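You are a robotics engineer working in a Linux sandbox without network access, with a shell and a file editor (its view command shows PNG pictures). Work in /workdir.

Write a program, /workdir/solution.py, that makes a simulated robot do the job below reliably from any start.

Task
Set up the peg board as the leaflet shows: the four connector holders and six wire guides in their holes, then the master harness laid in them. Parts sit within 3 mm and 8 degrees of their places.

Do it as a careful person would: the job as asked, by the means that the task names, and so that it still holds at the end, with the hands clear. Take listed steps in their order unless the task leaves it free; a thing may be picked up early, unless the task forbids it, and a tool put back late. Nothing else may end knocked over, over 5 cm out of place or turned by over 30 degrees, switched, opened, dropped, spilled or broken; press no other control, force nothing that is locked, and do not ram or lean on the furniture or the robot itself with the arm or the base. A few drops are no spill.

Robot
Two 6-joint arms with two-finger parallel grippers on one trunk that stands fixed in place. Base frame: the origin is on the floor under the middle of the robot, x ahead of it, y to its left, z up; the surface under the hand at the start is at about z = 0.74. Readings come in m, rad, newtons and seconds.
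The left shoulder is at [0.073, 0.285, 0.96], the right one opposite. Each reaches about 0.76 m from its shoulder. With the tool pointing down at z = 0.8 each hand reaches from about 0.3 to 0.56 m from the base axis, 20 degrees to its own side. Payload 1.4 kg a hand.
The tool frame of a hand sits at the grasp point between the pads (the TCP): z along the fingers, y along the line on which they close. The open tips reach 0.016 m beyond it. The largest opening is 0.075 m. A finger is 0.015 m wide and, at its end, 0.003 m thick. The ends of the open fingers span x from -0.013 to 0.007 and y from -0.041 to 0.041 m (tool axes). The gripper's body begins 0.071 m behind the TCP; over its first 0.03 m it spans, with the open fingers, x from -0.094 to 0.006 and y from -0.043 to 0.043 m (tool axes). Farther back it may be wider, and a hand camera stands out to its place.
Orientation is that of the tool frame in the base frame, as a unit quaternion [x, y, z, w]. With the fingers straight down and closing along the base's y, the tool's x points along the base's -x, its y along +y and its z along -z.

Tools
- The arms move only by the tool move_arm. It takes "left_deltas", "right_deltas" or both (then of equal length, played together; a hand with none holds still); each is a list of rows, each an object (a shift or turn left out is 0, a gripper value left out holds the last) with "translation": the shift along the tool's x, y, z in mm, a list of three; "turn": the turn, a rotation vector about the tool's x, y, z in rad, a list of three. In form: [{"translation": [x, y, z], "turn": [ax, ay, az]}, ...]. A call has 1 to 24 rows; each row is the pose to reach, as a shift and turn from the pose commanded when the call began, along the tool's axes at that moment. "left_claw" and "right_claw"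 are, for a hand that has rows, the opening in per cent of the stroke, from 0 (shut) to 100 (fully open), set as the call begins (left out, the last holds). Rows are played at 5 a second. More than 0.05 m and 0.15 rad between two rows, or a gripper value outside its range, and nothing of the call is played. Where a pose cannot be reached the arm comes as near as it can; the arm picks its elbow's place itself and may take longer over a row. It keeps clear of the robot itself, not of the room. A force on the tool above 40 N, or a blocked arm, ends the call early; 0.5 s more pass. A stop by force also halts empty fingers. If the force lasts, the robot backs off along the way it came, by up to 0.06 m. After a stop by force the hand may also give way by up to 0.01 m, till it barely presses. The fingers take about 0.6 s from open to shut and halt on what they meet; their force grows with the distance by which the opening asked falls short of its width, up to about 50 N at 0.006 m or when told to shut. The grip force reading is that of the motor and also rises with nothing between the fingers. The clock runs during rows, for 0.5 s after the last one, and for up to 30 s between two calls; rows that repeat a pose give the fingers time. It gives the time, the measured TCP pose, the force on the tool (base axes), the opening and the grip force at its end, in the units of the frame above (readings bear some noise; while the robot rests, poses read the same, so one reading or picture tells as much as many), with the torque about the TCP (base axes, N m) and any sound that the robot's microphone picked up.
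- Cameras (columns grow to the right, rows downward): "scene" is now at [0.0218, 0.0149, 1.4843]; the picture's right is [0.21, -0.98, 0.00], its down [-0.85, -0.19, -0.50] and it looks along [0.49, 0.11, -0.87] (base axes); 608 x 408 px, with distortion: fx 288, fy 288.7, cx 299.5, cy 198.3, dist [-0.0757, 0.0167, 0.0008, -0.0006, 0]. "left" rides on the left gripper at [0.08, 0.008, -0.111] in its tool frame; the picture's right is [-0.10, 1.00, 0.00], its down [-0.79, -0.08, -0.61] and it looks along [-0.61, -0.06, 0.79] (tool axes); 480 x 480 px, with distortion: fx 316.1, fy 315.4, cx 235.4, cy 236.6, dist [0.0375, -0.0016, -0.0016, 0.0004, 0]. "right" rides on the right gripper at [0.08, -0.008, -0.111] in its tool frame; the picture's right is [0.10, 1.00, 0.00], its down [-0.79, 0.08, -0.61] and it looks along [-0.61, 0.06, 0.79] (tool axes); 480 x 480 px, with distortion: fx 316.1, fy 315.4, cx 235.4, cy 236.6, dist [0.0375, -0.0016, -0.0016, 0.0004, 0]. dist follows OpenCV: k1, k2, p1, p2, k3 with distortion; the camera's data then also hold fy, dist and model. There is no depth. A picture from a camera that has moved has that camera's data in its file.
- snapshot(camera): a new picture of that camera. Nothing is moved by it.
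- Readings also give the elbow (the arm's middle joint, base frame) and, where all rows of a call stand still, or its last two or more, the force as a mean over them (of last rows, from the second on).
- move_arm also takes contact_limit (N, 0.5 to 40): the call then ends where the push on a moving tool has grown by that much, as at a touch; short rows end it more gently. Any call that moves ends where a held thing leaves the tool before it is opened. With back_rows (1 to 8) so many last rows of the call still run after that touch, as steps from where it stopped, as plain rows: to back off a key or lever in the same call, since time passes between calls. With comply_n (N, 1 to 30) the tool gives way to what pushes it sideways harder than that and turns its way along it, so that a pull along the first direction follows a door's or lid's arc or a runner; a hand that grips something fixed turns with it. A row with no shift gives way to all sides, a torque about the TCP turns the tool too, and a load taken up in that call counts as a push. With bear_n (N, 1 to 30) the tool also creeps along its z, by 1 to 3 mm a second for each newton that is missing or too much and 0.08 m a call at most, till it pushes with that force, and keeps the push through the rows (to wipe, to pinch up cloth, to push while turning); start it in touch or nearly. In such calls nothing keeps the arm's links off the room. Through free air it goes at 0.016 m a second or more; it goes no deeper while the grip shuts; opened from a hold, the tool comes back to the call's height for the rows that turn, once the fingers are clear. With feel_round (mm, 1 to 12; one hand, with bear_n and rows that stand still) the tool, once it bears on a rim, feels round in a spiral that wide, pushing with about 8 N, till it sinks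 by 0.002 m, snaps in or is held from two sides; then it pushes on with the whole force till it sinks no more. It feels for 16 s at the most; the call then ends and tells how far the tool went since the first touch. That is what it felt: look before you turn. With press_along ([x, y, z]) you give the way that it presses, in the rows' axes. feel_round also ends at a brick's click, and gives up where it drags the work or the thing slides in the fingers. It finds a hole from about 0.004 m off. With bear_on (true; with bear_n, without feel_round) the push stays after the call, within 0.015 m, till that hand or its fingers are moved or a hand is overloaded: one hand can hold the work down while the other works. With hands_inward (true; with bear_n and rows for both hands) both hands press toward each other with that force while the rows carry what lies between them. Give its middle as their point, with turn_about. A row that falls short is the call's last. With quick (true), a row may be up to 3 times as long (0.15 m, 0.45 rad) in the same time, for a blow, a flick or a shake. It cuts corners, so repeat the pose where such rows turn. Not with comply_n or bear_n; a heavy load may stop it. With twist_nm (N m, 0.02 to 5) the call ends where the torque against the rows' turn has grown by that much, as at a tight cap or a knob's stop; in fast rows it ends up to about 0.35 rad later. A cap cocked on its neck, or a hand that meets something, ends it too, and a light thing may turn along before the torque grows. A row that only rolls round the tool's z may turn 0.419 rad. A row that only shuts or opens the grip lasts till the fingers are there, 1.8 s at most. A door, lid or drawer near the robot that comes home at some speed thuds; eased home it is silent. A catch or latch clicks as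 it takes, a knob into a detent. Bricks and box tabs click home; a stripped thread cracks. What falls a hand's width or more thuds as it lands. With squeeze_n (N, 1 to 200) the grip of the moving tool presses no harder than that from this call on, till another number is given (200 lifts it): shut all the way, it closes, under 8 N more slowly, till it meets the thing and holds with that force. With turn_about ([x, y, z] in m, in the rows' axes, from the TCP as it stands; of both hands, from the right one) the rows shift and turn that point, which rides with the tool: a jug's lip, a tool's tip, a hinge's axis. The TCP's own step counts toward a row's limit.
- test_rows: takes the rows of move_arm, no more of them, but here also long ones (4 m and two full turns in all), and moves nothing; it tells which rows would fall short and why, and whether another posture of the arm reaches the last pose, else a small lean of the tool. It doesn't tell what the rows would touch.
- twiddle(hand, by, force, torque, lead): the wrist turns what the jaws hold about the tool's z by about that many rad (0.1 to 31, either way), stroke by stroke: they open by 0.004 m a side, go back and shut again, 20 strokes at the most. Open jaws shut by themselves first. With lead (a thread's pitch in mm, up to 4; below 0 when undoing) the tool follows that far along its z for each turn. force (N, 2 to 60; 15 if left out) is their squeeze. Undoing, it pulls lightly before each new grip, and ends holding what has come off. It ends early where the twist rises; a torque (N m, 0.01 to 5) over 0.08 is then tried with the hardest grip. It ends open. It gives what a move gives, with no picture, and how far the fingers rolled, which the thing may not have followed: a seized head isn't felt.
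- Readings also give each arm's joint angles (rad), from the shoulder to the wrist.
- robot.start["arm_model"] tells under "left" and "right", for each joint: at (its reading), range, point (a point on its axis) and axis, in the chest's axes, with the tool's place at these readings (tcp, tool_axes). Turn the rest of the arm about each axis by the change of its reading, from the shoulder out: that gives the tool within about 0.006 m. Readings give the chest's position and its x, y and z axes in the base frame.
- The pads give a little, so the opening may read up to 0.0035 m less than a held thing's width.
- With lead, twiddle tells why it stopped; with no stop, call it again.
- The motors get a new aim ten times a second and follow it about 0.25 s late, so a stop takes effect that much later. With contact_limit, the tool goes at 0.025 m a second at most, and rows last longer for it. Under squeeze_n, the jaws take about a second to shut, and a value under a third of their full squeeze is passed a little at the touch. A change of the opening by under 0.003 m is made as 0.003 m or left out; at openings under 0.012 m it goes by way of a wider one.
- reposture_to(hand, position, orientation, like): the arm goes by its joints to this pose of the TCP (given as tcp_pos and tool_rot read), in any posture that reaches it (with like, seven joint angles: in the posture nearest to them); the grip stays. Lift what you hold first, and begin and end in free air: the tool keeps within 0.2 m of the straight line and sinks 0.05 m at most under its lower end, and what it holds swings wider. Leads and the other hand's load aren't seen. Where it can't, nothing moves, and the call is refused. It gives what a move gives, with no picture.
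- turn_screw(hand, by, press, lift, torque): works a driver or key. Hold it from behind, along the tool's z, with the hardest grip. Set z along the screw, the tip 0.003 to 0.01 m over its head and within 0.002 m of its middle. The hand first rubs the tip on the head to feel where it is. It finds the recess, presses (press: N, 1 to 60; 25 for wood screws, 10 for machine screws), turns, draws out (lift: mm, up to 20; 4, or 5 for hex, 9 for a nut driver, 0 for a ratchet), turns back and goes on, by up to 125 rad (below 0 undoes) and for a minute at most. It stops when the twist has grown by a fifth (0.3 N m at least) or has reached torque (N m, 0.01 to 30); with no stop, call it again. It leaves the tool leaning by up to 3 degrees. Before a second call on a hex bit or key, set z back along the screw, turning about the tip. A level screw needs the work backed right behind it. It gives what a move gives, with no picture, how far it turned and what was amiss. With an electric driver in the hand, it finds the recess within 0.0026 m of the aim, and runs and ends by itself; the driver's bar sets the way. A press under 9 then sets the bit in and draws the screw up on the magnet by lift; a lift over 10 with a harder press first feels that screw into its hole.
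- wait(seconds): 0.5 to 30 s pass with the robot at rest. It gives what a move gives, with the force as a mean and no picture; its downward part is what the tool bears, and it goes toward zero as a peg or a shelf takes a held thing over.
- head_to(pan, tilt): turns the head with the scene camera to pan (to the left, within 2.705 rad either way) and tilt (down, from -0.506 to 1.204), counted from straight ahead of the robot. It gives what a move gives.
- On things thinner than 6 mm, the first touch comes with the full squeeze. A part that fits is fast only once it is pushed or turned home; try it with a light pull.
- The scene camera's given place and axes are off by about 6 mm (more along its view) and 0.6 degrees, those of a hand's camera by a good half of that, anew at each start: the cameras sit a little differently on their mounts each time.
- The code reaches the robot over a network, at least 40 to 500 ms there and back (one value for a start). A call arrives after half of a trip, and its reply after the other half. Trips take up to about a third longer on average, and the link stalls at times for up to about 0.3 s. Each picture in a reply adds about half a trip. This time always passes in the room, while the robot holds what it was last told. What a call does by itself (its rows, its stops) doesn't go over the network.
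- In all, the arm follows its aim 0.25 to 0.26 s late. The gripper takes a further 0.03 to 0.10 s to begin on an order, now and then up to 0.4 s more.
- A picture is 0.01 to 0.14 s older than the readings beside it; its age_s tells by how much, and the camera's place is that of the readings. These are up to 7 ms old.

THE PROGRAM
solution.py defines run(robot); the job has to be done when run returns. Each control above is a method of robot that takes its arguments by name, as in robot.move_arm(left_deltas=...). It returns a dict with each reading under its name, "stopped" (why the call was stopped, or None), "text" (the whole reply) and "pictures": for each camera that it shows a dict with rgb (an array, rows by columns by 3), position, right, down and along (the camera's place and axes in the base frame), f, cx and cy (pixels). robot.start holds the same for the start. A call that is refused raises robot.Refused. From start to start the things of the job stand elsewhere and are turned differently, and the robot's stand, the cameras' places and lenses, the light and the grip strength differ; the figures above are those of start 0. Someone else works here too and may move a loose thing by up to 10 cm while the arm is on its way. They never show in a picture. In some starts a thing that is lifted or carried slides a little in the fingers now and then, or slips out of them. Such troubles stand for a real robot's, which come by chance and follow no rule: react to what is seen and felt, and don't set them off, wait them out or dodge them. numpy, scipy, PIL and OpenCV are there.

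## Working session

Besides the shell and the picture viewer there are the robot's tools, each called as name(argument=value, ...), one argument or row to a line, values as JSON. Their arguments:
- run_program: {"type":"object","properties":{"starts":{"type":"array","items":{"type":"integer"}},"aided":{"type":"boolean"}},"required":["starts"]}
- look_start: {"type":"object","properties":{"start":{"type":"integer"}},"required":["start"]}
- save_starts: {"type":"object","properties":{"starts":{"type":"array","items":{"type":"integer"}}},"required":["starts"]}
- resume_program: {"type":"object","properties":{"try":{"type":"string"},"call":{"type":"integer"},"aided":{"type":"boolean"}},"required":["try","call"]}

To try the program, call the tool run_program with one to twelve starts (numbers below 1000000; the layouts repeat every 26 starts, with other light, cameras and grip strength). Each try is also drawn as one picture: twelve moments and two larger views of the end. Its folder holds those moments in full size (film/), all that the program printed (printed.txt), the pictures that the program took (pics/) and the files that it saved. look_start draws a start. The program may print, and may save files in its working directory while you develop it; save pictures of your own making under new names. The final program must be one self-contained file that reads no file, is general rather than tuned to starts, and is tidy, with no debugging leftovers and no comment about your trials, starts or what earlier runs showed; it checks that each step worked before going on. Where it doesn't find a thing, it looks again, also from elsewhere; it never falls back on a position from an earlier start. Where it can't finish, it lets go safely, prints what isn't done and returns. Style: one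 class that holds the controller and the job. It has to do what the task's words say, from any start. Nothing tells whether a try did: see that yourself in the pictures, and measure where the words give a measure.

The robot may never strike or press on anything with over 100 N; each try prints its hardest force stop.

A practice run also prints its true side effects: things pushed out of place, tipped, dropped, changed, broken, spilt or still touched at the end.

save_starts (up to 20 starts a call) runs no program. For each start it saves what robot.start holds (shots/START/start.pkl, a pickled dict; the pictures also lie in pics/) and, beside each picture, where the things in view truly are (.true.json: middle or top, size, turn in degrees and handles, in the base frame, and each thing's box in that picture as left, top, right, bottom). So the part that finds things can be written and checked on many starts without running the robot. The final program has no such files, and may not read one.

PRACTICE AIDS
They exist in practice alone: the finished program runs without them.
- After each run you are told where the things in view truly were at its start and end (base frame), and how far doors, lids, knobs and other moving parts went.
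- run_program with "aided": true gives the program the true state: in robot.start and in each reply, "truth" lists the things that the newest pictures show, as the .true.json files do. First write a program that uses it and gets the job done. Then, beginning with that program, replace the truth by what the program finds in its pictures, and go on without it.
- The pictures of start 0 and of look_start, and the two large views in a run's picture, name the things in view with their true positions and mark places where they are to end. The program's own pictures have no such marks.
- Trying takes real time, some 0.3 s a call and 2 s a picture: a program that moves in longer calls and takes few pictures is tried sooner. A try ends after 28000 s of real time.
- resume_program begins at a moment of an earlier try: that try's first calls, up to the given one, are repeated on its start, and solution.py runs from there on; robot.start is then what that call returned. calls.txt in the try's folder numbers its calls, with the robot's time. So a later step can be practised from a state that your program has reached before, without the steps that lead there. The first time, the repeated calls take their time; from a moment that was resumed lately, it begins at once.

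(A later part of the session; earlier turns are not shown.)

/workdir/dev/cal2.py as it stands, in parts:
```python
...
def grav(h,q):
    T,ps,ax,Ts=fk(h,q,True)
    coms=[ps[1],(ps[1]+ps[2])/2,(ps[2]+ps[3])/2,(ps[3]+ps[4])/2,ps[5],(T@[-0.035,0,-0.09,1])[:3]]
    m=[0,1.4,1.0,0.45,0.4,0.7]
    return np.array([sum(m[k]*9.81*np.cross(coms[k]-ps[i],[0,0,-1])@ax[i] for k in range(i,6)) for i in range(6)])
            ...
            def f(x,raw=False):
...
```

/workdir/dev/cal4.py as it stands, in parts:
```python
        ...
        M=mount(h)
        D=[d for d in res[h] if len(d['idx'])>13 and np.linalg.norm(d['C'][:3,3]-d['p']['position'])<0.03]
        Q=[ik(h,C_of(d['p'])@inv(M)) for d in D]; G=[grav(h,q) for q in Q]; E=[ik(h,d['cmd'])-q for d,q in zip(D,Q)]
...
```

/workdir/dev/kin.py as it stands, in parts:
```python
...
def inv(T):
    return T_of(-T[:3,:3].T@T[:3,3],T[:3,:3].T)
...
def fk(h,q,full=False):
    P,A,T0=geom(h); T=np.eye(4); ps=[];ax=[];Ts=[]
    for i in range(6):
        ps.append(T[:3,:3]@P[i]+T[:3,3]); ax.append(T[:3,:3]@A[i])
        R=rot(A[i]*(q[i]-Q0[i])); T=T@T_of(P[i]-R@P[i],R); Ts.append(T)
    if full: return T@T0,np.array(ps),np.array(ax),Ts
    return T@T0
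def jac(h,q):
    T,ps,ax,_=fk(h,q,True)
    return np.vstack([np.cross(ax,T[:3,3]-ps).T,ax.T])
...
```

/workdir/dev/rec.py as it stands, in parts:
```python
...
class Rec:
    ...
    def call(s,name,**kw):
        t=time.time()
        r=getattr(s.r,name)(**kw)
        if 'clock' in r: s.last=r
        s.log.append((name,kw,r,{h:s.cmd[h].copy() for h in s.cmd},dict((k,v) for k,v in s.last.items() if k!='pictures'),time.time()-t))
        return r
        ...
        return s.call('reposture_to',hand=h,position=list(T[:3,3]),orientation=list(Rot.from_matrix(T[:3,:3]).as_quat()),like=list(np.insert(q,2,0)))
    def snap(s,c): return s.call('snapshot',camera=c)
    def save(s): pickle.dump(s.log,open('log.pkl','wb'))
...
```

```bash
mkdir -p /workdir/dev/src; cd /workdir/dev; cat > src/00_head.py <<'EOF'
"""Sets up the harness peg board: four connector holders, six wire guides, then the master harness.

All places are kept in a world frame that is tied to the board. The board's holes serve as a
calibration target for the arms, parts are found by fitting their shapes to the hand cameras'
pictures, and a grasp planner turns lying parts upright, by way of a spare hole where needed.
"""
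import itertools

import cv2
import numpy as np
from scipy.spatial import ConvexHull, cKDTree
from scipy.spatial.transform import Rotation

cv2.setNumThreads(1)

HANDS = ("right", "left")
SIDE = {"right": 1.0, "left": -1.0}
EX, EY, EZ = np.eye(3)
DOWN = np.diag([-1.0, 1.0, -1.0])

# The arm: joint ranges, the TCP as seen from the wrist's centre, and the posture out of the way.
JOINT_LOW = np.array([-1.9, -1.535, 0.035, -1.535, 0.035, -2.059])
JOINT_HIGH = np.array([1.9, 2.059, 3.054, 1.535, 3.106, 2.059])
WRIST_TO_TCP = np.array([0.044, 0.0, 0.1663])
PARKED = np.array([-1.15, -0.05, 1.7, 1.3, np.pi / 2, 0.0])
FULL_OPENING = 0.075

# Spread of the arm's unknown errors: joint zeros, camera mount, arm base, sag, play, gear ratio.
CALIBRATION_SPREAD = np.r_[0.01, 0.015, 0.015, 0.04, 0.04, 0.04, [0.015] * 3, [0.004] * 3,
                           [0.015] * 3, [0.012] * 3, 1e-6, 0.0012, 0.0008, 0.006, 0.004, 0.002,
                           0.002, 0.001, 0.0007, 0.0007, 0.0007, 0.0007, [0.004] * 6]
CALIBRATION_MEAN = np.r_[np.zeros(18), 0.0, 0.001, 0.0, 0.01, 0.001, 0.001,
                         -0.0036, -0.001, -0.0002, -0.0008, -0.001, -0.001, np.zeros(6)]

# The board: its holes are named by column letter and row number, as printed on it.
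BENCH_Z = 0.74
BOARD_Z = 0.76
PITCH = 0.05
HOLE_NAMES = [c + r for r in "12345" for c in "ABCDEFG"]
HOLE_GRID = np.array([[(r - 2) * PITCH, (3 - c) * PITCH, 0.0] for r in range(5) for c in range(7)])


def unit(v):
    v = np.asarray(v, float)
    return v / np.maximum(np.linalg.norm(v, axis=-1, keepdims=True), 1e-12)


def turn(vector):
    """Rotation matrices of rotation vectors."""
    vector = np.array(vector, float)
    return Rotation.from_rotvec(vector.reshape(-1, 3)).as_matrix().reshape(vector.shape[:-1] + (3, 3))


def turn_vector(matrix):
    matrix = np.array(matrix, float)
    return Rotation.from_matrix(matrix.reshape(-1, 3, 3)).as_rotvec().reshape(matrix.shape[:-2] + (3,))


def about(axis, angle):
    """Rotation matrices about the coordinate axis with this index."""
    angle = np.asarray(angle, float)
    i, j = (axis + 1) % 3, (axis + 2) % 3
    out = np.zeros(angle.shape + (3, 3))
    out[..., axis, axis] = 1.0
    out[..., i, i] = out[..., j, j] = np.cos(angle)
    out[..., j, i] = np.sin(angle)
    out[..., i, j] = -out[..., j, i]
    return out


def frame(position=(0.0, 0.0, 0.0), rotation=np.eye(3)):
    position, rotation = np.asarray(position, float), np.asarray(rotation, float)
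    out = np.zeros(np.broadcast_shapes(position.shape[:-1], rotation.shape[:-2]) + (4, 4))
    out[..., :3, :3], out[..., :3, 3], out[..., 3, 3] = rotation, position, 1.0
    return out


def invert(pose):
    back = np.swapaxes(pose[..., :3, :3], -1, -2)
    return frame(-(back @ pose[..., :3, 3:])[..., 0], back)


def nudge(step):
    """The pose of a step given as rotation vector and shift."""
    step = np.asarray(step, float)
    return frame(step[..., 3:], turn(step[..., :3]))


def step_between(a, b):
    """The step, in the axes of pose a, that leads to pose b."""
    delta = invert(a) @ b
    return np.concatenate([turn_vector(delta[..., :3, :3]), delta[..., :3, 3]], -1)


def carry(pose, points):
    """Points given in the frame of a pose (or of each of several), in the outer frame."""
    return np.asarray(points) @ np.swapaxes(pose[..., :3, :3], -1, -2) + pose[..., None, :3, 3]


def shifted(pose, shift):
    return frame(shift) @ pose


def arm_chain(hand, q):
    """Tool pose, and a point on and the direction of each joint's axis, at joint angles q."""
    q, side = np.asarray(q, float), SIDE[hand]
    plane = about(2, side * q[..., 0])
    upper = plane @ about(1, q[..., 1])
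    fore = upper @ about(1, q[..., 2] - np.pi / 2)
    wrist = fore @ about(1, q[..., 3] - np.pi / 2)
    tool = wrist @ about(0, side * (np.pi / 2 - q[..., 4])) @ about(2, -side * q[..., 5]) @ DOWN
    root = np.array([0.06, -0.3 * side, 0.96]) + 0.0 * plane[..., 0]
    shoulder = root + 0.02 * plane[..., 0]
    elbow = shoulder + 0.264 * upper[..., 2]
    knuckle = elbow + fore @ [0.245, 0.0, 0.06]
    centre = knuckle - 0.074 * wrist[..., 2]
    points = np.stack([root, shoulder, elbow, knuckle, centre, centre], -2)
    across = plane[..., 1]
    axes = np.stack([side * plane[..., 2], across, across, across, -side * wrist[..., 0], side * tool[..., 2]], -2)
    return frame(centre + tool @ WRIST_TO_TCP, tool), points, axes


def arm_jacobian(hand, q):
    tool, points, axes = arm_chain(hand, q)
    return np.vstack([np.cross(axes, tool[:3, 3] - points).T, axes.T])


def arm_joints(hand, tool):
    """Joint angles, elbow up, for tool poses; beyond the reach the elbow's angle leaves its range."""
    side, rotation = SIDE[hand], tool[..., :3, :3]
    centre = tool[..., :3, 3] - rotation @ WRIST_TO_TCP - [0.06, -0.3 * side, 0.96]
    heading = np.arctan2(centre[..., 1], centre[..., 0])
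    local = about(2, -heading) @ rotation
    sway = np.arcsin(np.clip(-local[..., 1, 2], -1, 1))
    pitch = np.arctan2(-local[..., 0, 2], -local[..., 2, 2])
    rest = about(0, sway) @ about(1, -pitch) @ local @ DOWN
    roll = -np.arctan2(rest[..., 1, 0], rest[..., 0, 0])
    out = np.hypot(centre[..., 0], centre[..., 1]) - 0.02 + 0.074 * np.sin(pitch)
    up = centre[..., 2] + 0.074 * np.cos(pitch)
    upper, fore = 0.264, np.hypot(0.245, 0.06)
    cosine = (out ** 2 + up ** 2 - upper ** 2 - fore ** 2) / (2 * upper * fore)
    bend = np.arccos(np.clip(cosine, -1, 1))
    q1 = np.arctan2(out, up) - np.arctan2(fore * np.sin(bend), upper + fore * np.cos(bend))
    q2 = bend + np.arctan2(0.06, 0.245)
    q3 = (pitch - q1 - q2) % (2 * np.pi) - np.pi
    return np.stack([side * heading, q1, np.where(cosine > 1, -1.0, q2), q3, np.pi / 2 + side * sway, side * roll], -1)


def joint_room(q):
    """How far postures are from the joints' limits and from a stretched elbow, in rad."""
    room = np.minimum(q - JOINT_LOW, JOINT_HIGH - q).min(-1)
    return np.minimum(room, (q[..., 2] - 0.4) / 2)


def joint_loads(tool, points, axes):
    """The torque that the arm's weight puts on each joint."""
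    p = np.moveaxis(points, -2, 0)
    masses = [(1, 1.4, (p[1] + p[2]) / 2), (2, 1.0, (p[2] + p[3]) / 2), (3, 0.45, (p[3] + p[4]) / 2),
              (4, 0.4, p[4]), (5, 0.7, carry(tool, [[-0.035, 0.0, -0.09]])[..., 0, :])]
    loads = np.zeros(points.shape[:-1])
    for link, mass, centre in masses:
        lever = centre[..., None, :] - points
        torque = 9.81 * mass * (lever[..., 0] * axes[..., 1] - lever[..., 1] * axes[..., 0])
        loads += torque * (np.arange(6) <= link)
    return loads


def camera_mount(hand):
    side = SIDE[hand]
    along = unit([-0.6091, 0.0597 * side, 0.7909])
    right = unit([0.0975 * side, 0.9952, 0.0])
    down = unit(np.cross(along, right))
    return frame([0.0804, -0.008 * side, -0.111], np.array([np.cross(down, along), down, along]).T)


def calibrated_camera(hand, q, drive, errors):
    """Where the hand's camera truly is at joint readings q, with the joints driven in directions drive."""
    zero, mount, base, sag, play, ratio = (errors[..., i:i + 6] for i in range(0, 36, 6))
    true_q = q + zero + sag * joint_loads(*arm_chain(hand, q)) + play * drive + ratio * (q - [0, 0.4, 1.6, 0.9, 1.57, 0])
    pivot = frame([0.4, -0.1 * SIDE[hand], BOARD_Z])
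    return pivot @ nudge(base) @ invert(pivot) @ arm_chain(hand, true_q)[0] @ camera_mount(hand) @ nudge(mount)


def project(lens, points):
    """Pixels of points that are given in the camera's frame."""
    depth = np.maximum(points[..., 2], 0.01)
    x, y = points[..., 0] / depth, points[..., 1] / depth
    k1, k2, p1, p2 = lens["dist"][:4]
    r2 = np.minimum(x * x + y * y, 3.0)
    gain = 1 + k1 * r2 + k2 * r2 * r2
    return np.stack([lens["f"] * (x * gain + 2 * p1 * x * y + p2 * (r2 + 2 * x * x)) + lens["cx"],
                     lens["fy"] * (y * gain + p1 * (r2 + 2 * y * y) + 2 * p2 * x * y) + lens["cy"]], -1)


def pixels_of(view, points):
    return project(view, carry(invert(view["pose"]), points))


def sight_lines(lens, pixels):
    """Directions, in the camera's frame, in which these pixels look."""
    matrix = np.array([[lens["f"], 0, lens["cx"]], [0, lens["fy"], lens["cy"]], [0, 0, 1.0]])
    flat = cv2.undistortPoints(np.array(pixels, float).reshape(-1, 1, 2), matrix, np.array(lens["dist"], float))
    return np.c_[flat.reshape(-1, 2), np.ones(len(flat))]


def points_at_height(view, pixels, height):
    lines = sight_lines(view, pixels) @ view["pose"][:3, :3].T
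    origin = view["pose"][:3, 3]
    return origin + lines * ((height - origin[2]) / np.minimum(lines[:, 2], -1e-3))[:, None]


def sample(image, pixels):
    """Values of a picture at fractional pixels; pixels has the shape (rows, columns, 2)."""
    return cv2.remap(image, np.ascontiguousarray(pixels, np.float32), None, cv2.INTER_LINEAR,
                     borderMode=cv2.BORDER_REPLICATE)

EOF
cat > src/30_class.py <<'EOF'

class Trouble(Exception):
    """A step did not work; the job looks again and plans anew."""


class PegBoardJob:
    """The controller of both arms and the job that they do."""

    def __init__(self, robot):
        self.robot = robot
        self.state = robot.start
        self.command = {hand: None for hand in HANDS}
        self.opening = {hand: FULL_OPENING for hand in HANDS}
        self.drive = {hand: np.zeros(6) for hand in HANDS}
        self.lead = {hand: np.array([[0.005, 0.016, 0.014, 0.011, 0.011, 0.009]] * 2) for hand in HANDS}
        self.errors = {hand: CALIBRATION_MEAN.copy() for hand in HANDS}
        self.fixes = {hand: [] for hand in HANDS}
        self.mount = {hand: camera_mount(hand) for hand in HANDS}
        self.board = None
EOF
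cat > src/31_arm.py <<'EOF'

    # ---------------------------------------------------------------- the arms

    def call(self, control, **arguments):
        reply = getattr(self.robot, control)(**arguments)
        if "clock" in reply:
            self.state = reply
        return reply

    def joints(self, hand):
        """The joint readings, refined by the finer reading of the TCP."""
        q = np.delete(np.array(self.state[hand + "_joint angles"], float), 2)
        jacobian = arm_jacobian(hand, q)[:3]
        miss = np.array(self.state[hand + "_tcp_pos"]) - arm_chain(hand, q)[0][:3, 3]
        return q + jacobian.T @ np.linalg.solve(jacobian @ jacobian.T + 0.01 * np.eye(3), miss)

    def width(self, hand):
        return float(self.state[hand + "_width"])

    def tool_at(self, hand, q, drive=0.0):
        return calibrated_camera(hand, q, drive, self.errors[hand]) @ invert(self.mount[hand])

    def tool(self, hand):
        """The true pose of the tool in the world frame."""
        return self.tool_at(hand, self.joints(hand), self.drive[hand])

    def joints_for(self, hand, tool, drive=0.0, rounds=3):
        """The joint readings at which the tool truly has these poses."""
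        q = arm_joints(hand, tool)
        for _ in range(rounds):
            near = np.clip(q, JOINT_LOW + [0, 0, 0.25, 0, 0, 0], JOINT_HIGH)
            q = arm_joints(hand, tool @ invert(self.tool_at(hand, near, drive)) @ arm_chain(hand, near)[0])
        return q

    def take_command(self, hand):
        """Makes the commanded pose known by ordering the pose that the arm has; needs free air."""
        q = np.clip(self.joints(hand), JOINT_LOW + 0.01, JOINT_HIGH - 0.01)
        self.command[hand] = tool = arm_chain(hand, q)[0]
        try:
            self.call("reposture_to", hand=hand, position=tool[:3, 3].tolist(), like=np.insert(q, 2, 0.0).tolist(),
                      orientation=Rotation.from_matrix(tool[:3, :3]).as_quat().tolist())
        except self.robot.Refused:
            pass

    def play(self, hand, aims, **options):
        """Commands these joint angles, one a row; tells whether the arm was stopped or fell short."""
        poses = list(arm_chain(hand, np.clip(aims, JOINT_LOW + 0.002, JOINT_HIGH - 0.002))[0])
        path, last = [], self.command[hand]
        for pose in poses:
            step = step_between(last, pose)
            count = int(max(np.linalg.norm(step[:3]) / 0.14, np.linalg.norm(step[3:]) / 0.047)) + 1
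            path += [last @ nudge(step * (i + 1) / count) for i in range(count)]
            last = pose
        options[hand + "_claw"] = float(np.clip(100 * self.opening[hand] / FULL_OPENING, 0, 100))
        while path:
            count = min(len(path), 20)
            steps = step_between(self.command[hand], np.array(path[:count]))
            rows = [{"translation": (1000 * s[3:]).tolist(), "turn": s[:3].tolist()} for s in steps]
            before = self.joints(hand)
            reply = self.call("move_arm", **{hand + "_deltas": rows}, **options)
            self.command[hand], path = path[count - 1], path[count:]
            self.drive[hand] = np.clip(self.drive[hand] + (self.joints(hand) - before) / 0.003, -1, 1)
            if reply["stopped"] or "out of reach" in reply["text"]:
                self.command[hand] = arm_chain(hand, self.joints(hand))[0]
                return True
        return False

    def follow(self, hand, postures, rest=1, **options):
        """Moves through postures with the command leading each joint by what its friction takes."""
        start = self.joints(hand)
        postures = np.array(postures, float).reshape(-1, 6)
        moves = np.diff(np.vstack([start, postures]), axis=0)
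        way = np.clip(moves / 0.0015, -1, 1)
        aims = postures + way * np.where(way > 0, self.lead[hand][0], self.lead[hand][1])
        return self.play(hand, np.vstack([aims] + [aims[-1:]] * rest), **options)

    @staticmethod
    def joint_path(hand, corners, pace=1.0):
        """Postures, one a row, along straight lines in joint space; they ease in and out."""
        corners = np.array(corners, float)
        dense = np.vstack([np.linspace(a, b, 20, endpoint=False) for a, b in zip(corners, corners[1:])] + [corners[-1:]])
        poses = arm_chain(hand, dense)[0]
        steps = step_between(poses[:-1], poses[1:])
        cost = np.maximum(np.linalg.norm(steps[:, :3], axis=1) / 0.125, np.linalg.norm(steps[:, 3:], axis=1) / 0.04)
        along = np.r_[0.0, np.cumsum(cost / pace + 1e-9)]
        count = int(along[-1]) + 3
        weights = np.minimum(1.0, np.minimum(0.5 * (np.arange(count) + 1), 0.33 * (count - np.arange(count))))
        marks = np.cumsum(weights) / weights.sum() * along[-1]
        return np.array([np.interp(marks, along, column) for column in dense.T]).T
EOF
cat > src/32_board.py <<'EOF'

    # ---------------------------------------------------------------- pictures and calibration

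    def look(self, camera):
        """A new picture with the camera's pose in the world frame; the board's holes correct that pose."""
        view = dict(self.call("snapshot", camera=camera)["pictures"][camera])
        left, _, right = np.linalg.svd(np.array([view["right"], view["down"], view["along"]], float).T)
        view.update(camera=camera, pose=frame(view["position"], left @ right), fixed=False)
        view["holes"] = self.dark_spots(view)
        if camera in HANDS:
            q = arm_joints(camera, view["pose"] @ invert(camera_mount(camera)))
            view.update(q=q, drive=self.drive[camera].copy(), width=self.width(camera))
            view["pose"] = calibrated_camera(camera, q, view["drive"], self.errors[camera])
        if self.board is not None:
            self.fix_on_board(view)
        if camera in HANDS:
            view["tool"] = view["pose"] @ invert(self.mount[camera])
        return view

    @staticmethod
    def dark_spots(view):
        """Centres of the small black spots on a light ground."""
        near = view["camera"] in HANDS
        grey = view["rgb"].max(2).astype(np.float32)
        size = 35 if near else 11
        ground = cv2.morphologyEx(cv2.GaussianBlur(grey, (0, 0), 1.0), cv2.MORPH_CLOSE, np.ones((size, size), np.uint8))
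        ratio = grey / np.maximum(ground, 1.0)
        dark, soft = (0.24, 0.32) if near else (0.5, 0.7)
        count, labels, boxes, _ = cv2.connectedComponentsWithStats(((ratio < dark) & (ground > 45)).astype(np.uint8))
        spots = []
        for label in range(1, count):
            x, y, w, h, area = boxes[label]
            if not (8 if near else 2) <= area <= 900 or min(x, y, grey.shape[1] - x - w, grey.shape[0] - y - h) < 3:
                continue
            window = np.s_[max(y - 5, 0):y + h + 5, max(x - 5, 0):x + w + 5]
            spot = (labels[window] == label).astype(np.uint8)
            grown = [cv2.dilate(spot, np.ones((n, n), np.uint8)) > 0 for n in (3, 5, 9)]
            if (ratio[window][grown[2] & ~grown[1]] > 0.68).mean() < 0.62:
                continue
            weight = np.clip((soft - ratio[window]) / (soft - 0.12), 0, 1) * grown[0]
            rows, columns = np.indices(spot.shape)
            spots.append([(weight * columns).sum() / weight.sum() + window[1].start,
                          (weight * rows).sum() / weight.sum() + window[0].start])
        return np.array(spots).reshape(-1, 2)

    @staticmethod
    def fit_camera(view, pose, points, spread, gates):
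        """Refines a camera pose on dark spots at known points; gives it with the matches and their information."""
        tree, start, fit = cKDTree(view["holes"]), pose, None
        for gate in gates:
            local = carry(invert(pose), points)
            distance, nearest = tree.query(project(view, local))
            found = (distance < gate) & (local[:, 2] > 0.05)
            if found.sum() < 3:
                return None
            for _ in range(3):
                trials = pose @ nudge(np.vstack([np.zeros(6), 1e-5 * np.eye(6)]))
                pixels = project(view, carry(invert(trials), points[found])).reshape(7, -1)
                miss = view["holes"][nearest[found]].ravel() - pixels[0]
                slope = (pixels[1:] - pixels[0]) / 1e-5
                weighted = slope / (0.2 ** 2 * (1 + (miss / (0.3 * gate)) ** 2))
                information = weighted @ slope.T
                pull = step_between(pose, start) / spread ** 2
                pose = pose @ nudge(np.linalg.solve(information + np.diag(spread ** -2.0), weighted @ miss + pull))
            fit = {"pose": pose, "found": found, "information": information}
        return fit

    def fix_on_board(self, view):
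        """Corrects a view's pose by the board's holes, and lets the arm's calibration learn from it."""
        if len(view["holes"]) < 4:
            return
        camera, points = view["camera"], carry(self.board, HOLE_GRID)
        known = camera in HANDS and len(self.fixes[camera]) >= 4
        if known:
            fit = self.fit_camera(view, view["pose"], points, np.r_[[0.012] * 3, [0.004] * 3], (10, 4, 1.5, 1.0))
        else:
            span = np.radians(np.arange(-8, 8.1, 1.0) if camera in HANDS else np.arange(-2, 2.1, 0.5))
            trials = view["pose"] @ frame(rotation=turn(list(itertools.product(span, span, span[::2]))))
            distance = cKDTree(view["holes"]).query(project(view, carry(invert(trials), points)))[0]
            order = np.argsort(-np.exp(-distance ** 2 / (50 if camera in HANDS else 8)).sum(1))[:60:4]
            spread = np.r_[[0.1] * 3, [0.03] * 3] if camera in HANDS else np.r_[[0.02] * 3, [0.012] * 3]
            gates = (10, 5, 2.5, 1.2) if camera in HANDS else (5, 2.5, 1.5)
            fits = [f for f in (self.fit_camera(view, trials[i], points, spread, gates) for i in order) if f]
            fits = [f for f in fits if np.linalg.norm(f["pose"][:3, 3] - view["pose"][:3, 3]) < 0.038]
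            fit = max(fits, key=lambda f: f["found"].sum(), default=None)
        if fit is None or fit["found"].sum() < (5 if known else 12):
            return
        view.update(pose=fit["pose"], fixed=True, found=fit["found"])
        if camera in HANDS:
            noise = np.linalg.inv(fit["information"] + np.eye(6)) + np.diag(np.r_[[0.0015] * 3, [0.0004] * 3] ** 2)
            self.fixes[camera].append((view["q"], view["drive"], fit["pose"], np.linalg.cholesky(np.linalg.inv(noise)).T))
            self.calibrate(camera)

    def calibrate(self, hand):
        """Fits the arm's errors to all the camera poses that the board has given."""
        q, drive, poses, weights = (np.array(column) for column in zip(*self.fixes[hand][-70:]))
        errors, count = self.errors[hand], len(CALIBRATION_MEAN)
        for _ in range(4 if len(q) < 6 else 1):
            trials = errors + np.vstack([np.zeros(count), 1e-6 * np.eye(count)])
            steps = step_between(poses, calibrated_camera(hand, q, drive, trials[:, None]))
            miss = (weights @ steps[..., None]).reshape(count + 1, -1)
            slope = (miss[1:] - miss[0]) / 1e-6
            trust = 1 / (1 + (miss[0].reshape(-1, 6) ** 2).mean(1) / 9) if len(q) >= 6 else np.ones(len(q))
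            weighted = slope * np.repeat(trust, 6)
            pull = (errors - CALIBRATION_MEAN) / CALIBRATION_SPREAD ** 2
            errors = errors - np.linalg.solve(weighted @ slope.T + np.diag(CALIBRATION_SPREAD ** -2.0), weighted @ miss[0] + pull)
        self.errors[hand] = errors

    @staticmethod
    def match_lattice(points, lattice, pitch, tolerance):
        """The level pose of a lattice of holes that explains most of these points, and how many."""
        if len(points) < 4:
            return None, 0
        tree, best = cKDTree(points[:, :2]), (None, 0)
        for i, j in sorted(tree.query_pairs(1.08 * pitch)):
            edge = points[j] - points[i]
            if np.linalg.norm(edge) < 0.92 * pitch:
                continue
            for quarter in (0, 1):
                rotation = about(2, (np.arctan2(edge[1], edge[0]) + quarter * np.pi / 2 + np.pi / 2) % np.pi - np.pi / 2)
                poses = frame(points[i] - lattice @ rotation.T, rotation)
                distance = tree.query(carry(poses, lattice)[..., :2])[0]
                score = np.exp(-(distance / (2 * tolerance)) ** 2).sum(1)
                if score.max() > best[1]:
                    best = poses[score.argmax()], score.max()
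        pose, found = best[0], np.zeros(1, bool)
        for gate in (3, 2, 1) if pose is not None else ():
            distance, nearest = tree.query(carry(pose, lattice)[:, :2])
            found = distance < gate * tolerance
            if found.sum() < 3:
                return None, 0
            model, seen = lattice[found], points[nearest[found]]
            a, b = model - model.mean(0), seen - seen.mean(0)
            rotation = about(2, np.arctan2(np.cross(a, b)[:, 2].sum(), (a * b).sum()))
            pose = frame(seen.mean(0) - rotation @ model.mean(0), rotation)
        return pose, int(found.sum())

    def find_board(self):
        """Finds the board in the scene camera's picture; that fixes the world frame."""
        for pan, tilt in ((-0.15, 1.05), (0.2, 1.15), (-0.5, 0.95)):
            self.call("head_to", pan=pan, tilt=tilt)
            self.call("wait", seconds=0.5)
            view = self.look("scene")
            if len(view["holes"]) >= 20:
                pose, count = self.match_lattice(points_at_height(view, view["holes"], BOARD_Z), HOLE_GRID, PITCH, 0.007)
                if count >= 27:
                    self.board = pose
                    return
        raise Trouble("the peg board was not found")

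    def viewpoint(self, hand, target, distance, azimuth, elevation, aim=(0.0, -0.3), roll=0.0):
        """Tool poses whose camera sees the target from these directions, at the picture's place aim."""
        azimuth, elevation, roll = np.broadcast_arrays(azimuth, elevation, roll)
        along = np.stack([np.cos(azimuth) * np.cos(elevation), np.sin(azimuth) * np.cos(elevation), -np.sin(elevation)], -1)
        right = np.stack([-np.sin(azimuth), np.cos(azimuth), 0 * azimuth], -1)
        sight = np.stack([right, np.cross(along, right), along], -1) @ about(2, roll + 0.1 * SIDE[hand])
        rotation = sight @ about(0, np.arctan(aim[1])) @ about(1, -np.arctan(aim[0]))
        return frame(target - np.asarray(distance)[..., None] * along, rotation) @ invert(self.mount[hand])
EOF
cat > build.py <<'EOF'
import glob, sys
parts=[open(f).read() for f in sorted(glob.glob('/workdir/dev/src/*.py'))]
core=''.join(parts)
open('/workdir/dev/core.py','w').write(core)
if len(sys.argv)>1:
    extra=''.join(open('/workdir/dev/'+f).read() for f in sys.argv[1:])
    open('/workdir/solution.py','w').write(core+'\n'+extra)
else:
    open('/workdir/solution.py','w').write(core)
EOF
cat > spy.py <<'EOF'

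import pickle, time, os
np.set_printoptions(precision=4, suppress=True, linewidth=200)
class Spy(PegBoardJob):
    def __init__(s, robot):
        super().__init__(robot); s.f=open('log.txt','w'); s.nv=0; s.nc=0; os.makedirs('v',exist_ok=True)
    def log(s,*a): print('[%d %.0f]'%(s.nc,s.state['clock']),*a,file=s.f,flush=True)
    def call(s,control,**kw):
        s.nc+=1
        r=super().call(control,**kw)
        if r.get('truth'): s.truth=r['truth']
        if r.get('stopped') or 'reach' in r['text']: s.log('STOP',control,r.get('stopped'),[l for l in r['text'].split('\n') if 'reach' in l])
        return r
    def look(s,camera):
        n={h:len(s.fixes[h]) for h in HANDS}; err={h:s.errors[h].copy() for h in HANDS}
        v=super().look(camera); s.nv+=1; v['id']=s.nv
        d={k:x for k,x in v.items() if k!='rgb'}; d['truth']=getattr(s,'truth',None); d['board']=s.board; d['call']=s.nc; d['mount']=s.mount.get(camera)
        pickle.dump(d,open('v/%04d.pkl'%s.nv,'wb')); cv2.imwrite('v/%04d.png'%s.nv,v['rgb'][:,:,::-1])
        msg=''
        if camera in HANDS and v['fixed']:
            pre=calibrated_camera(camera,v['q'],v['drive'],err[camera])@invert(s.mount[camera]); e=step_between(pre,v['tool'])
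            msg='holes %d pred err mm %s deg %.2f'%(v['found'].sum(),np.round(pre[:3,:3]@e[3:]*1000,1),np.degrees(np.linalg.norm(e[:3])))
        s.log('view',s.nv,camera,v['fixed'],msg)
        return v
EOF
cat > exp1.py <<'EOF'
def run(robot):
    s=Spy(robot); tr=robot.start['truth']
    def go(h,q):
        s.follow(h,s.joint_path(h,[s.joints(h),q]),rest=2)
    for h in HANDS: s.take_command(h); go(h,PARKED)
    s.find_board(); s.log(s.board); s.look('scene')
    bc=s.board[:3,3]
    def low(T): return carry(T,[[x,y,z] for x,z in[(0,0.016),(-0.094,-0.07),(0.105,-0.1)] for y in(-.06,.06)])[...,2].min(-1)
    def cal(h):
        for az,el,d,dy,ro in [(0,65,.3,0,0),(60,60,.28,0,0),(-60,60,.28,0,0),(110,55,.25,-.05,0),(30,35,.25,-.1,0),(-30,75,.24,-.1,0.5),(0,30,.25,0.05,-.4),(90,75,.25,-.12,0.3),(75,35,.3,-.1,0),(-10,50,.22,-.1,0)]:
            T=s.viewpoint(h,bc+[-0.02,dy*SIDE[h],0],d,np.radians(az*SIDE[h]),np.radians(el),roll=ro)
            q=s.joints_for(h,T)
            if joint_room(q)<0.1 or low(T)<0.83: s.log('skip',az,el,q,low(T)); continue
            go(h,q); s.look(h)
    cal('left'); go('left',PARKED); cal('right')
    s.log(s.errors)
    h='right'
    things=[t for t in tr if t['name'] in('wire guide','connector holder') and np.hypot(t['centre'][0]-0.06,t['centre'][1]+0.3)<0.56]
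    off=bc-[round((bc[0]+0.015)/0.05)*0.05-0.015,round((bc[1]-0.02)/0.05)*0.05+0.02,0.76]; s.log('off',off)
    home=np.array([0,0.2,1.6,1.1,1.57,0])
    for t in things[:7]:
        c=np.array(t['centre'])+off; s.log('thing',t)
        for az in range(-135,136,45):
            for el,d in((70,0.13),(45,0.125),(25,0.15)):
                T=s.viewpoint(h,c,d,np.radians(az),np.radians(el),aim=(0,-0.45)); q=s.joints_for(h,T)
                if joint_room(q)<0.1 or low(T)<0.808: continue
                T0=s.tool(h); up=[s.joints_for(h,shifted(X,[0,0,0.04])) for X in(T0,T)]
                if min(joint_room(u) for u in up)<0.03: continue
                path=s.joint_path(h,[s.joints(h),*up,q])
                if low(s.tool_at(h,path)).min()<0.803: continue
                s.follow(h,path,rest=2); s.look(h)
    go(h,s.joints_for(h,shifted(s.tool(h),[0,0,0.05]))); go(h,home); go(h,PARKED)
    c=np.array([bc[0]-0.07,bc[1]+0.0,0.90])
    TL=s.viewpoint('left',c+[0,0,0.06],0.27,np.radians(-90),np.radians(12),aim=(0,-0.35)); q=s.joints_for('left',TL); s.log('TL',TL,q,low(TL))
    if joint_room(q)>0.05 and low(TL)>0.82:
        go('left',q); s.look('left'); s.log('gripper views')
        for yaw in (0,45,90,135,-45,-90):
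            T=frame(c+about(2,np.radians(yaw))@[-0.02,0,0],about(2,np.radians(yaw))@DOWN); q=s.joints_for(h,T)
            if joint_room(q)<0.05: continue
            go(h,q)
            for o in (0.075,0.03):
                s.opening[h]=o; s.follow(h,[q],rest=4); s.look(h); s.look('left')
EOF
python3 build.py spy.py exp1.py; python3 -c "
from core import *
import kin
rng=np.random.default_rng(0)
for h in HANDS:
    q=np.array([0,0.5,1.3,0.7,1.57,0])+rng.uniform(-.6,.6,(5,6))
    T,p,a=arm_chain(h,q); print(abs(T[0]-kin.fk(h,q[0])).max(),abs(arm_joints(h,T)-q).max(),abs(arm_jacobian(h,q[0])-kin.jac(h,q[0])).max(), joint_loads(T,p,a)[0], arm_chain(h,PARKED)[0][:3,3])
import cal2; print(cal2.grav(h,q[0]))
"
```

```text
2.220446049250313e-16 1.6653345369377348e-15 2.220446049250313e-16 [ 0.          6.58220873  4.71463321  1.32147303  0.07574222 -0.03524739] [ 0.16553206 -0.53581106  1.01981572]
2.220446049250313e-16 1.3322676295501878e-15 2.220446049250313e-16 [ 0.          8.42525592  5.40741409  1.1702886  -0.01721296  0.012366  ] [0.16553206 0.53581106 1.01981572]
[ 0.      8.5886  5.5707  1.3336 -0.0196  0.0124]
```

run_program(
  starts=[8,13,11],
  aided=true,
)

```text
start 8: the program ran to its end; ended at 139 s after 84 calls; force stops 0; side effects: none; picture: runs/007_start8/film.png
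truly, at the start (base frame, m): wire guide middle [0.245, -0.227, 0.748], turned 172.0 degrees; wire guide middle [0.652, -0.39, 0.768], turned 179.0 degrees; wire guide middle [0.618, -0.316, 0.768], turned -21.0 degrees; wire guide middle [0.447, -0.612, 0.768], turned -69.0 degrees; wire guide middle [0.373, -0.371, 0.768], turned 6.0 degrees; connector holder middle [0.254, -0.419, 0.757], turned -25.0 degrees; connector holder middle [0.272, -0.336, 0.761], turned 102.0 degrees; connector holder middle [0.723, -0.474, 0.761], turned 146.0 degrees; connector holder middle [0.538, -0.373, 0.761], turned -178.0 degrees; master harness middle [0.422, 0.218, 0.748], turned -40.0 degrees; peg stand middle [0.435, -0.48, 0.75], turned -90.0 degrees
truly, at the end (base frame, m): wire guide middle [0.245, -0.227, 0.748], turned 172.0 degrees; wire guide middle [0.652, -0.39, 0.768], turned 179.0 degrees; wire guide middle [0.543, -0.625, 0.768], turned -48.0 degrees; wire guide middle [0.618, -0.316, 0.768], turned -21.0 degrees; wire guide middle [0.447, -0.612, 0.768], turned -69.0 degrees; wire guide middle [0.373, -0.371, 0.768], turned 6.0 degrees; connector holder middle [0.254, -0.419, 0.757], turned -25.0 degrees; connector holder middle [0.272, -0.336, 0.761], turned 102.0 degrees; connector holder middle [0.723, -0.474, 0.761], turned 146.0 degrees; connector holder middle [0.538, -0.373, 0.761], turned -178.0 degrees; master harness middle [0.422, 0.218, 0.748], turned -40.0 degrees; peg stand middle [0.435, -0.48, 0.75], turned -90.0 degrees

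start 13: the program ran to its end; ended at 134 s after 82 calls; force stops 0; side effects: none; picture: runs/007_start13/film.png
truly, at the start (base frame, m): wire guide middle [0.609, -0.228, 0.768], turned 142.0 degrees; wire guide middle [0.425, -0.282, 0.755], turned -90.0 degrees; wire guide middle [0.597, -0.073, 0.768], turned -150.0 degrees; wire guide middle [0.645, -0.404, 0.768], turned -5.0 degrees; wire guide middle [0.358, -0.288, 0.768], turned -177.0 degrees; wire guide middle [0.464, -0.498, 0.768], turned -57.0 degrees; connector holder middle [0.375, -0.516, 0.761], turned -156.0 degrees; connector holder middle [0.626, -0.343, 0.758], turned 7.0 degrees; connector holder middle [0.267, -0.226, 0.757], turned 67.0 degrees; connector holder middle [0.313, -0.511, 0.761], turned -69.0 degrees; master harness middle [0.447, 0.27, 0.748], turned 179.0 degrees; peg stand middle [0.435, -0.38, 0.75], turned -90.0 degrees
truly, at the end (base frame, m): wire guide middle [0.609, -0.228, 0.768], turned 142.0 degrees; wire guide middle [0.425, -0.282, 0.755], turned -90.0 degrees; wire guide middle [0.597, -0.073, 0.768], turned -150.0 degrees; wire guide middle [0.645, -0.404, 0.768], turned -5.0 degrees; wire guide middle [0.358, -0.288, 0.768], turned -177.0 degrees; wire guide middle [0.464, -0.498, 0.768], turned -57.0 degrees; connector holder middle [0.375, -0.516, 0.761], turned -156.0 degrees; connector holder middle [0.626, -0.343, 0.758], turned 7.0 degrees; connector holder middle [0.267, -0.226, 0.757], turned 67.0 degrees; master harness middle [0.447, 0.27, 0.748], turned 179.0 degrees; peg stand middle [0.435, -0.38, 0.75], turned -90.0 degrees; leaflet middle [0.772, -0.005, 0.873], turned -85.0 degrees

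start 11: the program ran to its end; ended at 147 s after 85 calls; force stops 0; side effects: none; picture: runs/007_start11/film.png
truly, at the start (base frame, m): wire guide middle [0.452, -0.5, 0.768], turned 167.0 degrees; wire guide middle [0.237, -0.261, 0.768], turned -165.0 degrees; wire guide middle [0.449, -0.244, 0.768], turned 131.0 degrees; wire guide middle [0.477, -0.48, 0.748], turned -56.0 degrees; wire guide middle [0.603, -0.145, 0.768], turned -13.0 degrees; wire guide middle [0.24, -0.477, 0.768], turned -61.0 degrees; connector holder middle [0.379, -0.466, 0.757], turned 13.0 degrees; connector holder middle [0.351, -0.244, 0.758], turned 92.0 degrees; connector holder middle [0.576, -0.218, 0.761], turned -116.0 degrees; connector holder middle [0.502, -0.246, 0.758], turned -86.0 degrees; master harness middle [0.419, 0.344, 0.748], turned 113.0 degrees; peg stand middle [0.43, -0.35, 0.75], turned -91.0 degrees
truly, at the end (base frame, m): wire guide middle [0.452, -0.5, 0.768], turned 167.0 degrees; wire guide middle [0.237, -0.261, 0.768], turned -165.0 degrees; wire guide middle [0.449, -0.244, 0.768], turned 131.0 degrees; wire guide middle [0.477, -0.48, 0.748], turned -56.0 degrees; connector holder middle [0.379, -0.466, 0.757], turned 13.0 degrees; connector holder middle [0.351, -0.244, 0.758], turned 92.0 degrees; connector holder middle [0.576, -0.218, 0.761], turned -116.0 degrees; connector holder middle [0.502, -0.246, 0.758], turned -86.0 degrees; master harness middle [0.419, 0.344, 0.748], turned 113.0 degrees; peg stand middle [0.43, -0.35, 0.75], turned -91.0 degrees
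```

```bash
cd /workdir; ls; ls dev dev/src runs; cat runs/007_start8/log.txt | head -80
```

```text
dev
pics
runs
shots
solution.py
start0
dev:
__pycache__
build.py
cal.py
cal2.py
cal3.py
cal4.py
core.py
exp1.py
fr.py
fr2.py
k0.py
kin.py
rec.py
spy.py
src
util.py

dev/src:
00_head.py
30_class.py
31_arm.py
32_board.py

runs:
002_start1
003_start2
005_start2
005_start29
005_start6
006_start2
006_start37
006_start6
007_start11
007_start13
007_start8
[8 14] view 1 scene False 
[8 14] [[ 1.      0.0032  0.      0.4346]
 [-0.0032  1.      0.     -0.1802]
 [ 0.      0.      1.      0.76  ]
 [ 0.      0.      0.      1.    ]]
[9 14] view 2 scene True 
[9 14] skip 0 65 [ 0.9267  1.1983 -1.      1.6175  1.6059  1.1152] 0.9078148698851051
[9 14] skip 60 60 [ 0.8988  1.2233 -1.      1.5128  1.512   0.0442] 0.8856840251764964
[9 14] skip -60 60 [ 0.9879  1.2407 -1.      1.6854  1.7306  2.2264] 0.8856840251764964
[9 14] skip 110 55 [ 0.8082  1.2626 -1.      1.5477  1.335  -0.9158] 0.8561482435582685
[12 21] view 3 left True holes 22 pred err mm [9.6 4.1 0.6] deg 2.52
[12 21] skip -30 75 [ 0.7464  1.3105 -1.      1.7282  1.4978  0.9791] 0.8496642970204027
[12 21] skip 0 30 [1.1884 0.8457 1.2677 0.4977 2.1016 1.5366] 0.8060583117634347
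[12 21] skip 90 75 [ 0.9124  1.263  -1.      1.658   1.6484 -0.7535] 0.8628164051868008
[14 24] view 4 left True holes 18 pred err mm [ 2.8 -0.9  0.5] deg 1.54
[14 24] skip -10 50 [0.8722 0.825  1.1488 0.944  1.7794 1.2003] 0.8288801445706292
[18 34] view 5 right True holes 30 pred err mm [ 8.1 -3.2 -0.2] deg 2.65
[20 38] view 6 right True holes 25 pred err mm [-1.7  2.1  0.5] deg 0.17
[23 44] view 7 right True holes 26 pred err mm [-0.4 -1.9 -0.7] deg 0.36
[26 52] view 8 right True holes 25 pred err mm [0.4 0.4 0.5] deg 0.28
[28 56] view 9 right True holes 21 pred err mm [0.4 0.7 0.1] deg 0.26
[30 61] view 10 right True holes 15 pred err mm [-0.5 -0.5 -0.4] deg 0.13
[30 61] skip 0 30 [0.8327 0.1087 2.3469 0.2542 2.1417 0.6065] 0.8240646918294184
[33 67] view 11 right True holes 25 pred err mm [ 0.6  1.  -0. ] deg 0.30
[35 70] view 12 right True holes 14 pred err mm [ 0.3 -0.1 -0. ] deg 0.09
[35 70] skip -10 50 [0.0459 0.161  2.1864 0.4667 1.6144 0.4421] 0.8288801445706292
[35 70] {'right': array([-0.0039, -0.0029,  0.0036,  0.0004, -0.0136, -0.0431, -0.0015,  0.0034, -0.0055,  0.0001,  0.0026,  0.0036, -0.0023, -0.0163, -0.0043,  0.0086, -0.0035,  0.0008,  0.    ,  0.001 ,  0.0002,
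        0.0113,  0.0025,  0.001 , -0.0025, -0.0009, -0.0001, -0.0009, -0.001 , -0.0008,  0.0002, -0.0003, -0.0009, -0.0001, -0.0023,  0.0003]), 'left': array([ 0.0033,  0.0038, -0.001 ,  0.0111,  0.0469,  0.0159, -0.0094, -0.0027, -0.0125,  0.0034,  0.0004, -0.0011,  0.0126, -0.0037, -0.0084,  0.0081, -0.0032,  0.0033,  0.    ,  0.0012, -0.    ,
        0.0098,  0.0011,  0.001 , -0.0027, -0.001 , -0.0002, -0.0008, -0.001 , -0.0011,  0.001 ,  0.    ,  0.    ,  0.0001, -0.0002, -0.0014])}
[35 70] off [-0.0004 -0.0002  0.    ]
[35 70] thing {'name': 'wire guide', 'centre': [0.245, -0.227, 0.748], 'size': [0.016, 0.028, 0.056], 'yaw': 172.0, 'tilt': 90, 'foot_top_z': [0.74, 0.756]}
[35 70] thing {'name': 'wire guide', 'centre': [0.618, -0.316, 0.768], 'size': [0.016, 0.028, 0.056], 'yaw': -21.0, 'tilt': 0, 'foot_top_z': [0.74, 0.796]}
[35 70] thing {'name': 'wire guide', 'centre': [0.447, -0.612, 0.768], 'size': [0.016, 0.028, 0.056], 'yaw': -69.0, 'tilt': 0, 'foot_top_z': [0.74, 0.796]}
[35 70] thing {'name': 'wire guide', 'centre': [0.373, -0.371, 0.768], 'size': [0.016, 0.028, 0.056], 'yaw': 6.0, 'tilt': 0, 'foot_top_z': [0.74, 0.796]}
[35 70] thing {'name': 'connector holder', 'centre': [0.254, -0.419, 0.757], 'size': [0.036, 0.034, 0.042], 'yaw': -25.0, 'tilt': 40, 'foot_top_z': [0.729, 0.785]}
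[35 70] thing {'name': 'connector holder', 'centre': [0.272, -0.336, 0.761], 'size': [0.036, 0.034, 0.042], 'yaw': 102.0, 'tilt': 0, 'foot_top_z': [0.74, 0.782]}
[35 70] thing {'name': 'connector holder', 'centre': [0.538, -0.373, 0.761], 'size': [0.036, 0.034, 0.042], 'yaw': -178.0, 'tilt': 0, 'foot_top_z': [0.74, 0.782]}
[38 80] TL [[-0.1913  0.981  -0.0316  0.3686]
 [ 0.5013  0.07   -0.8625 -0.0527]
 [-0.8439 -0.1808 -0.5051  1.0294]
 [ 0.      0.      0.      1.    ]] [ 0.6246  0.2192  1.6444  0.4694  0.7353 -0.4404] 0.9804185086218196
[41 86] view 13 left False 
[41 86] gripper views
[44 92] view 14 right True holes 26 pred err mm [-0.1  0.1 -0.3] deg 0.03
[45 92] view 15 left False 
[47 95] view 16 right True holes 25 pred err mm [ 0.2 -0.4 -0.1] deg 0.13
[48 95] view 17 left False 
[51 100] view 18 right True holes 23 pred err mm [-0.5 -0.2  0.4] deg 0.18
[52 100] view 19 left False 
[54 103] view 20 right True holes 22 pred err mm [-0.4  0.2  0. ] deg 0.19
[55 103] view 21 left False 
[58 108] view 22 right True holes 20 pred err mm [-0.5  0.2  0.2] deg 0.07
[59 108] view 23 left False 
[61 110] view 24 right True holes 23 pred err mm [-0.2  0.1  0.1] deg 0.11
[62 110] view 25 left False 
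[65 116] view 26 right True holes 17 pred err mm [-0.1 -0.2  0.1] deg 0.08
[66 116] view 27 left False 
[68 118] view 28 right True holes 18 pred err mm [ 0.  -0.1  0.2] deg 0.14
[69 118] view 29 left False 
[73 128] view 30 right True holes 29 pred err mm [ 0.  -0.2 -0. ] deg 0.08
[74 128] view 31 left False 
[76 130] view 32 right True holes 26 pred err mm [-0.3  0.3 -0.2] deg 0.10
[77 130] view 33 left False 
[80 136] view 34 right True holes 20 pred err mm [-1.4  0.2 -0. ] deg 0.51
[81 136] view 35 left False 
[83 138] view 36 right True holes 20 pred err mm [-1.3  0.4  0.1] deg 0.45
[84 138] view 37 left False 
```

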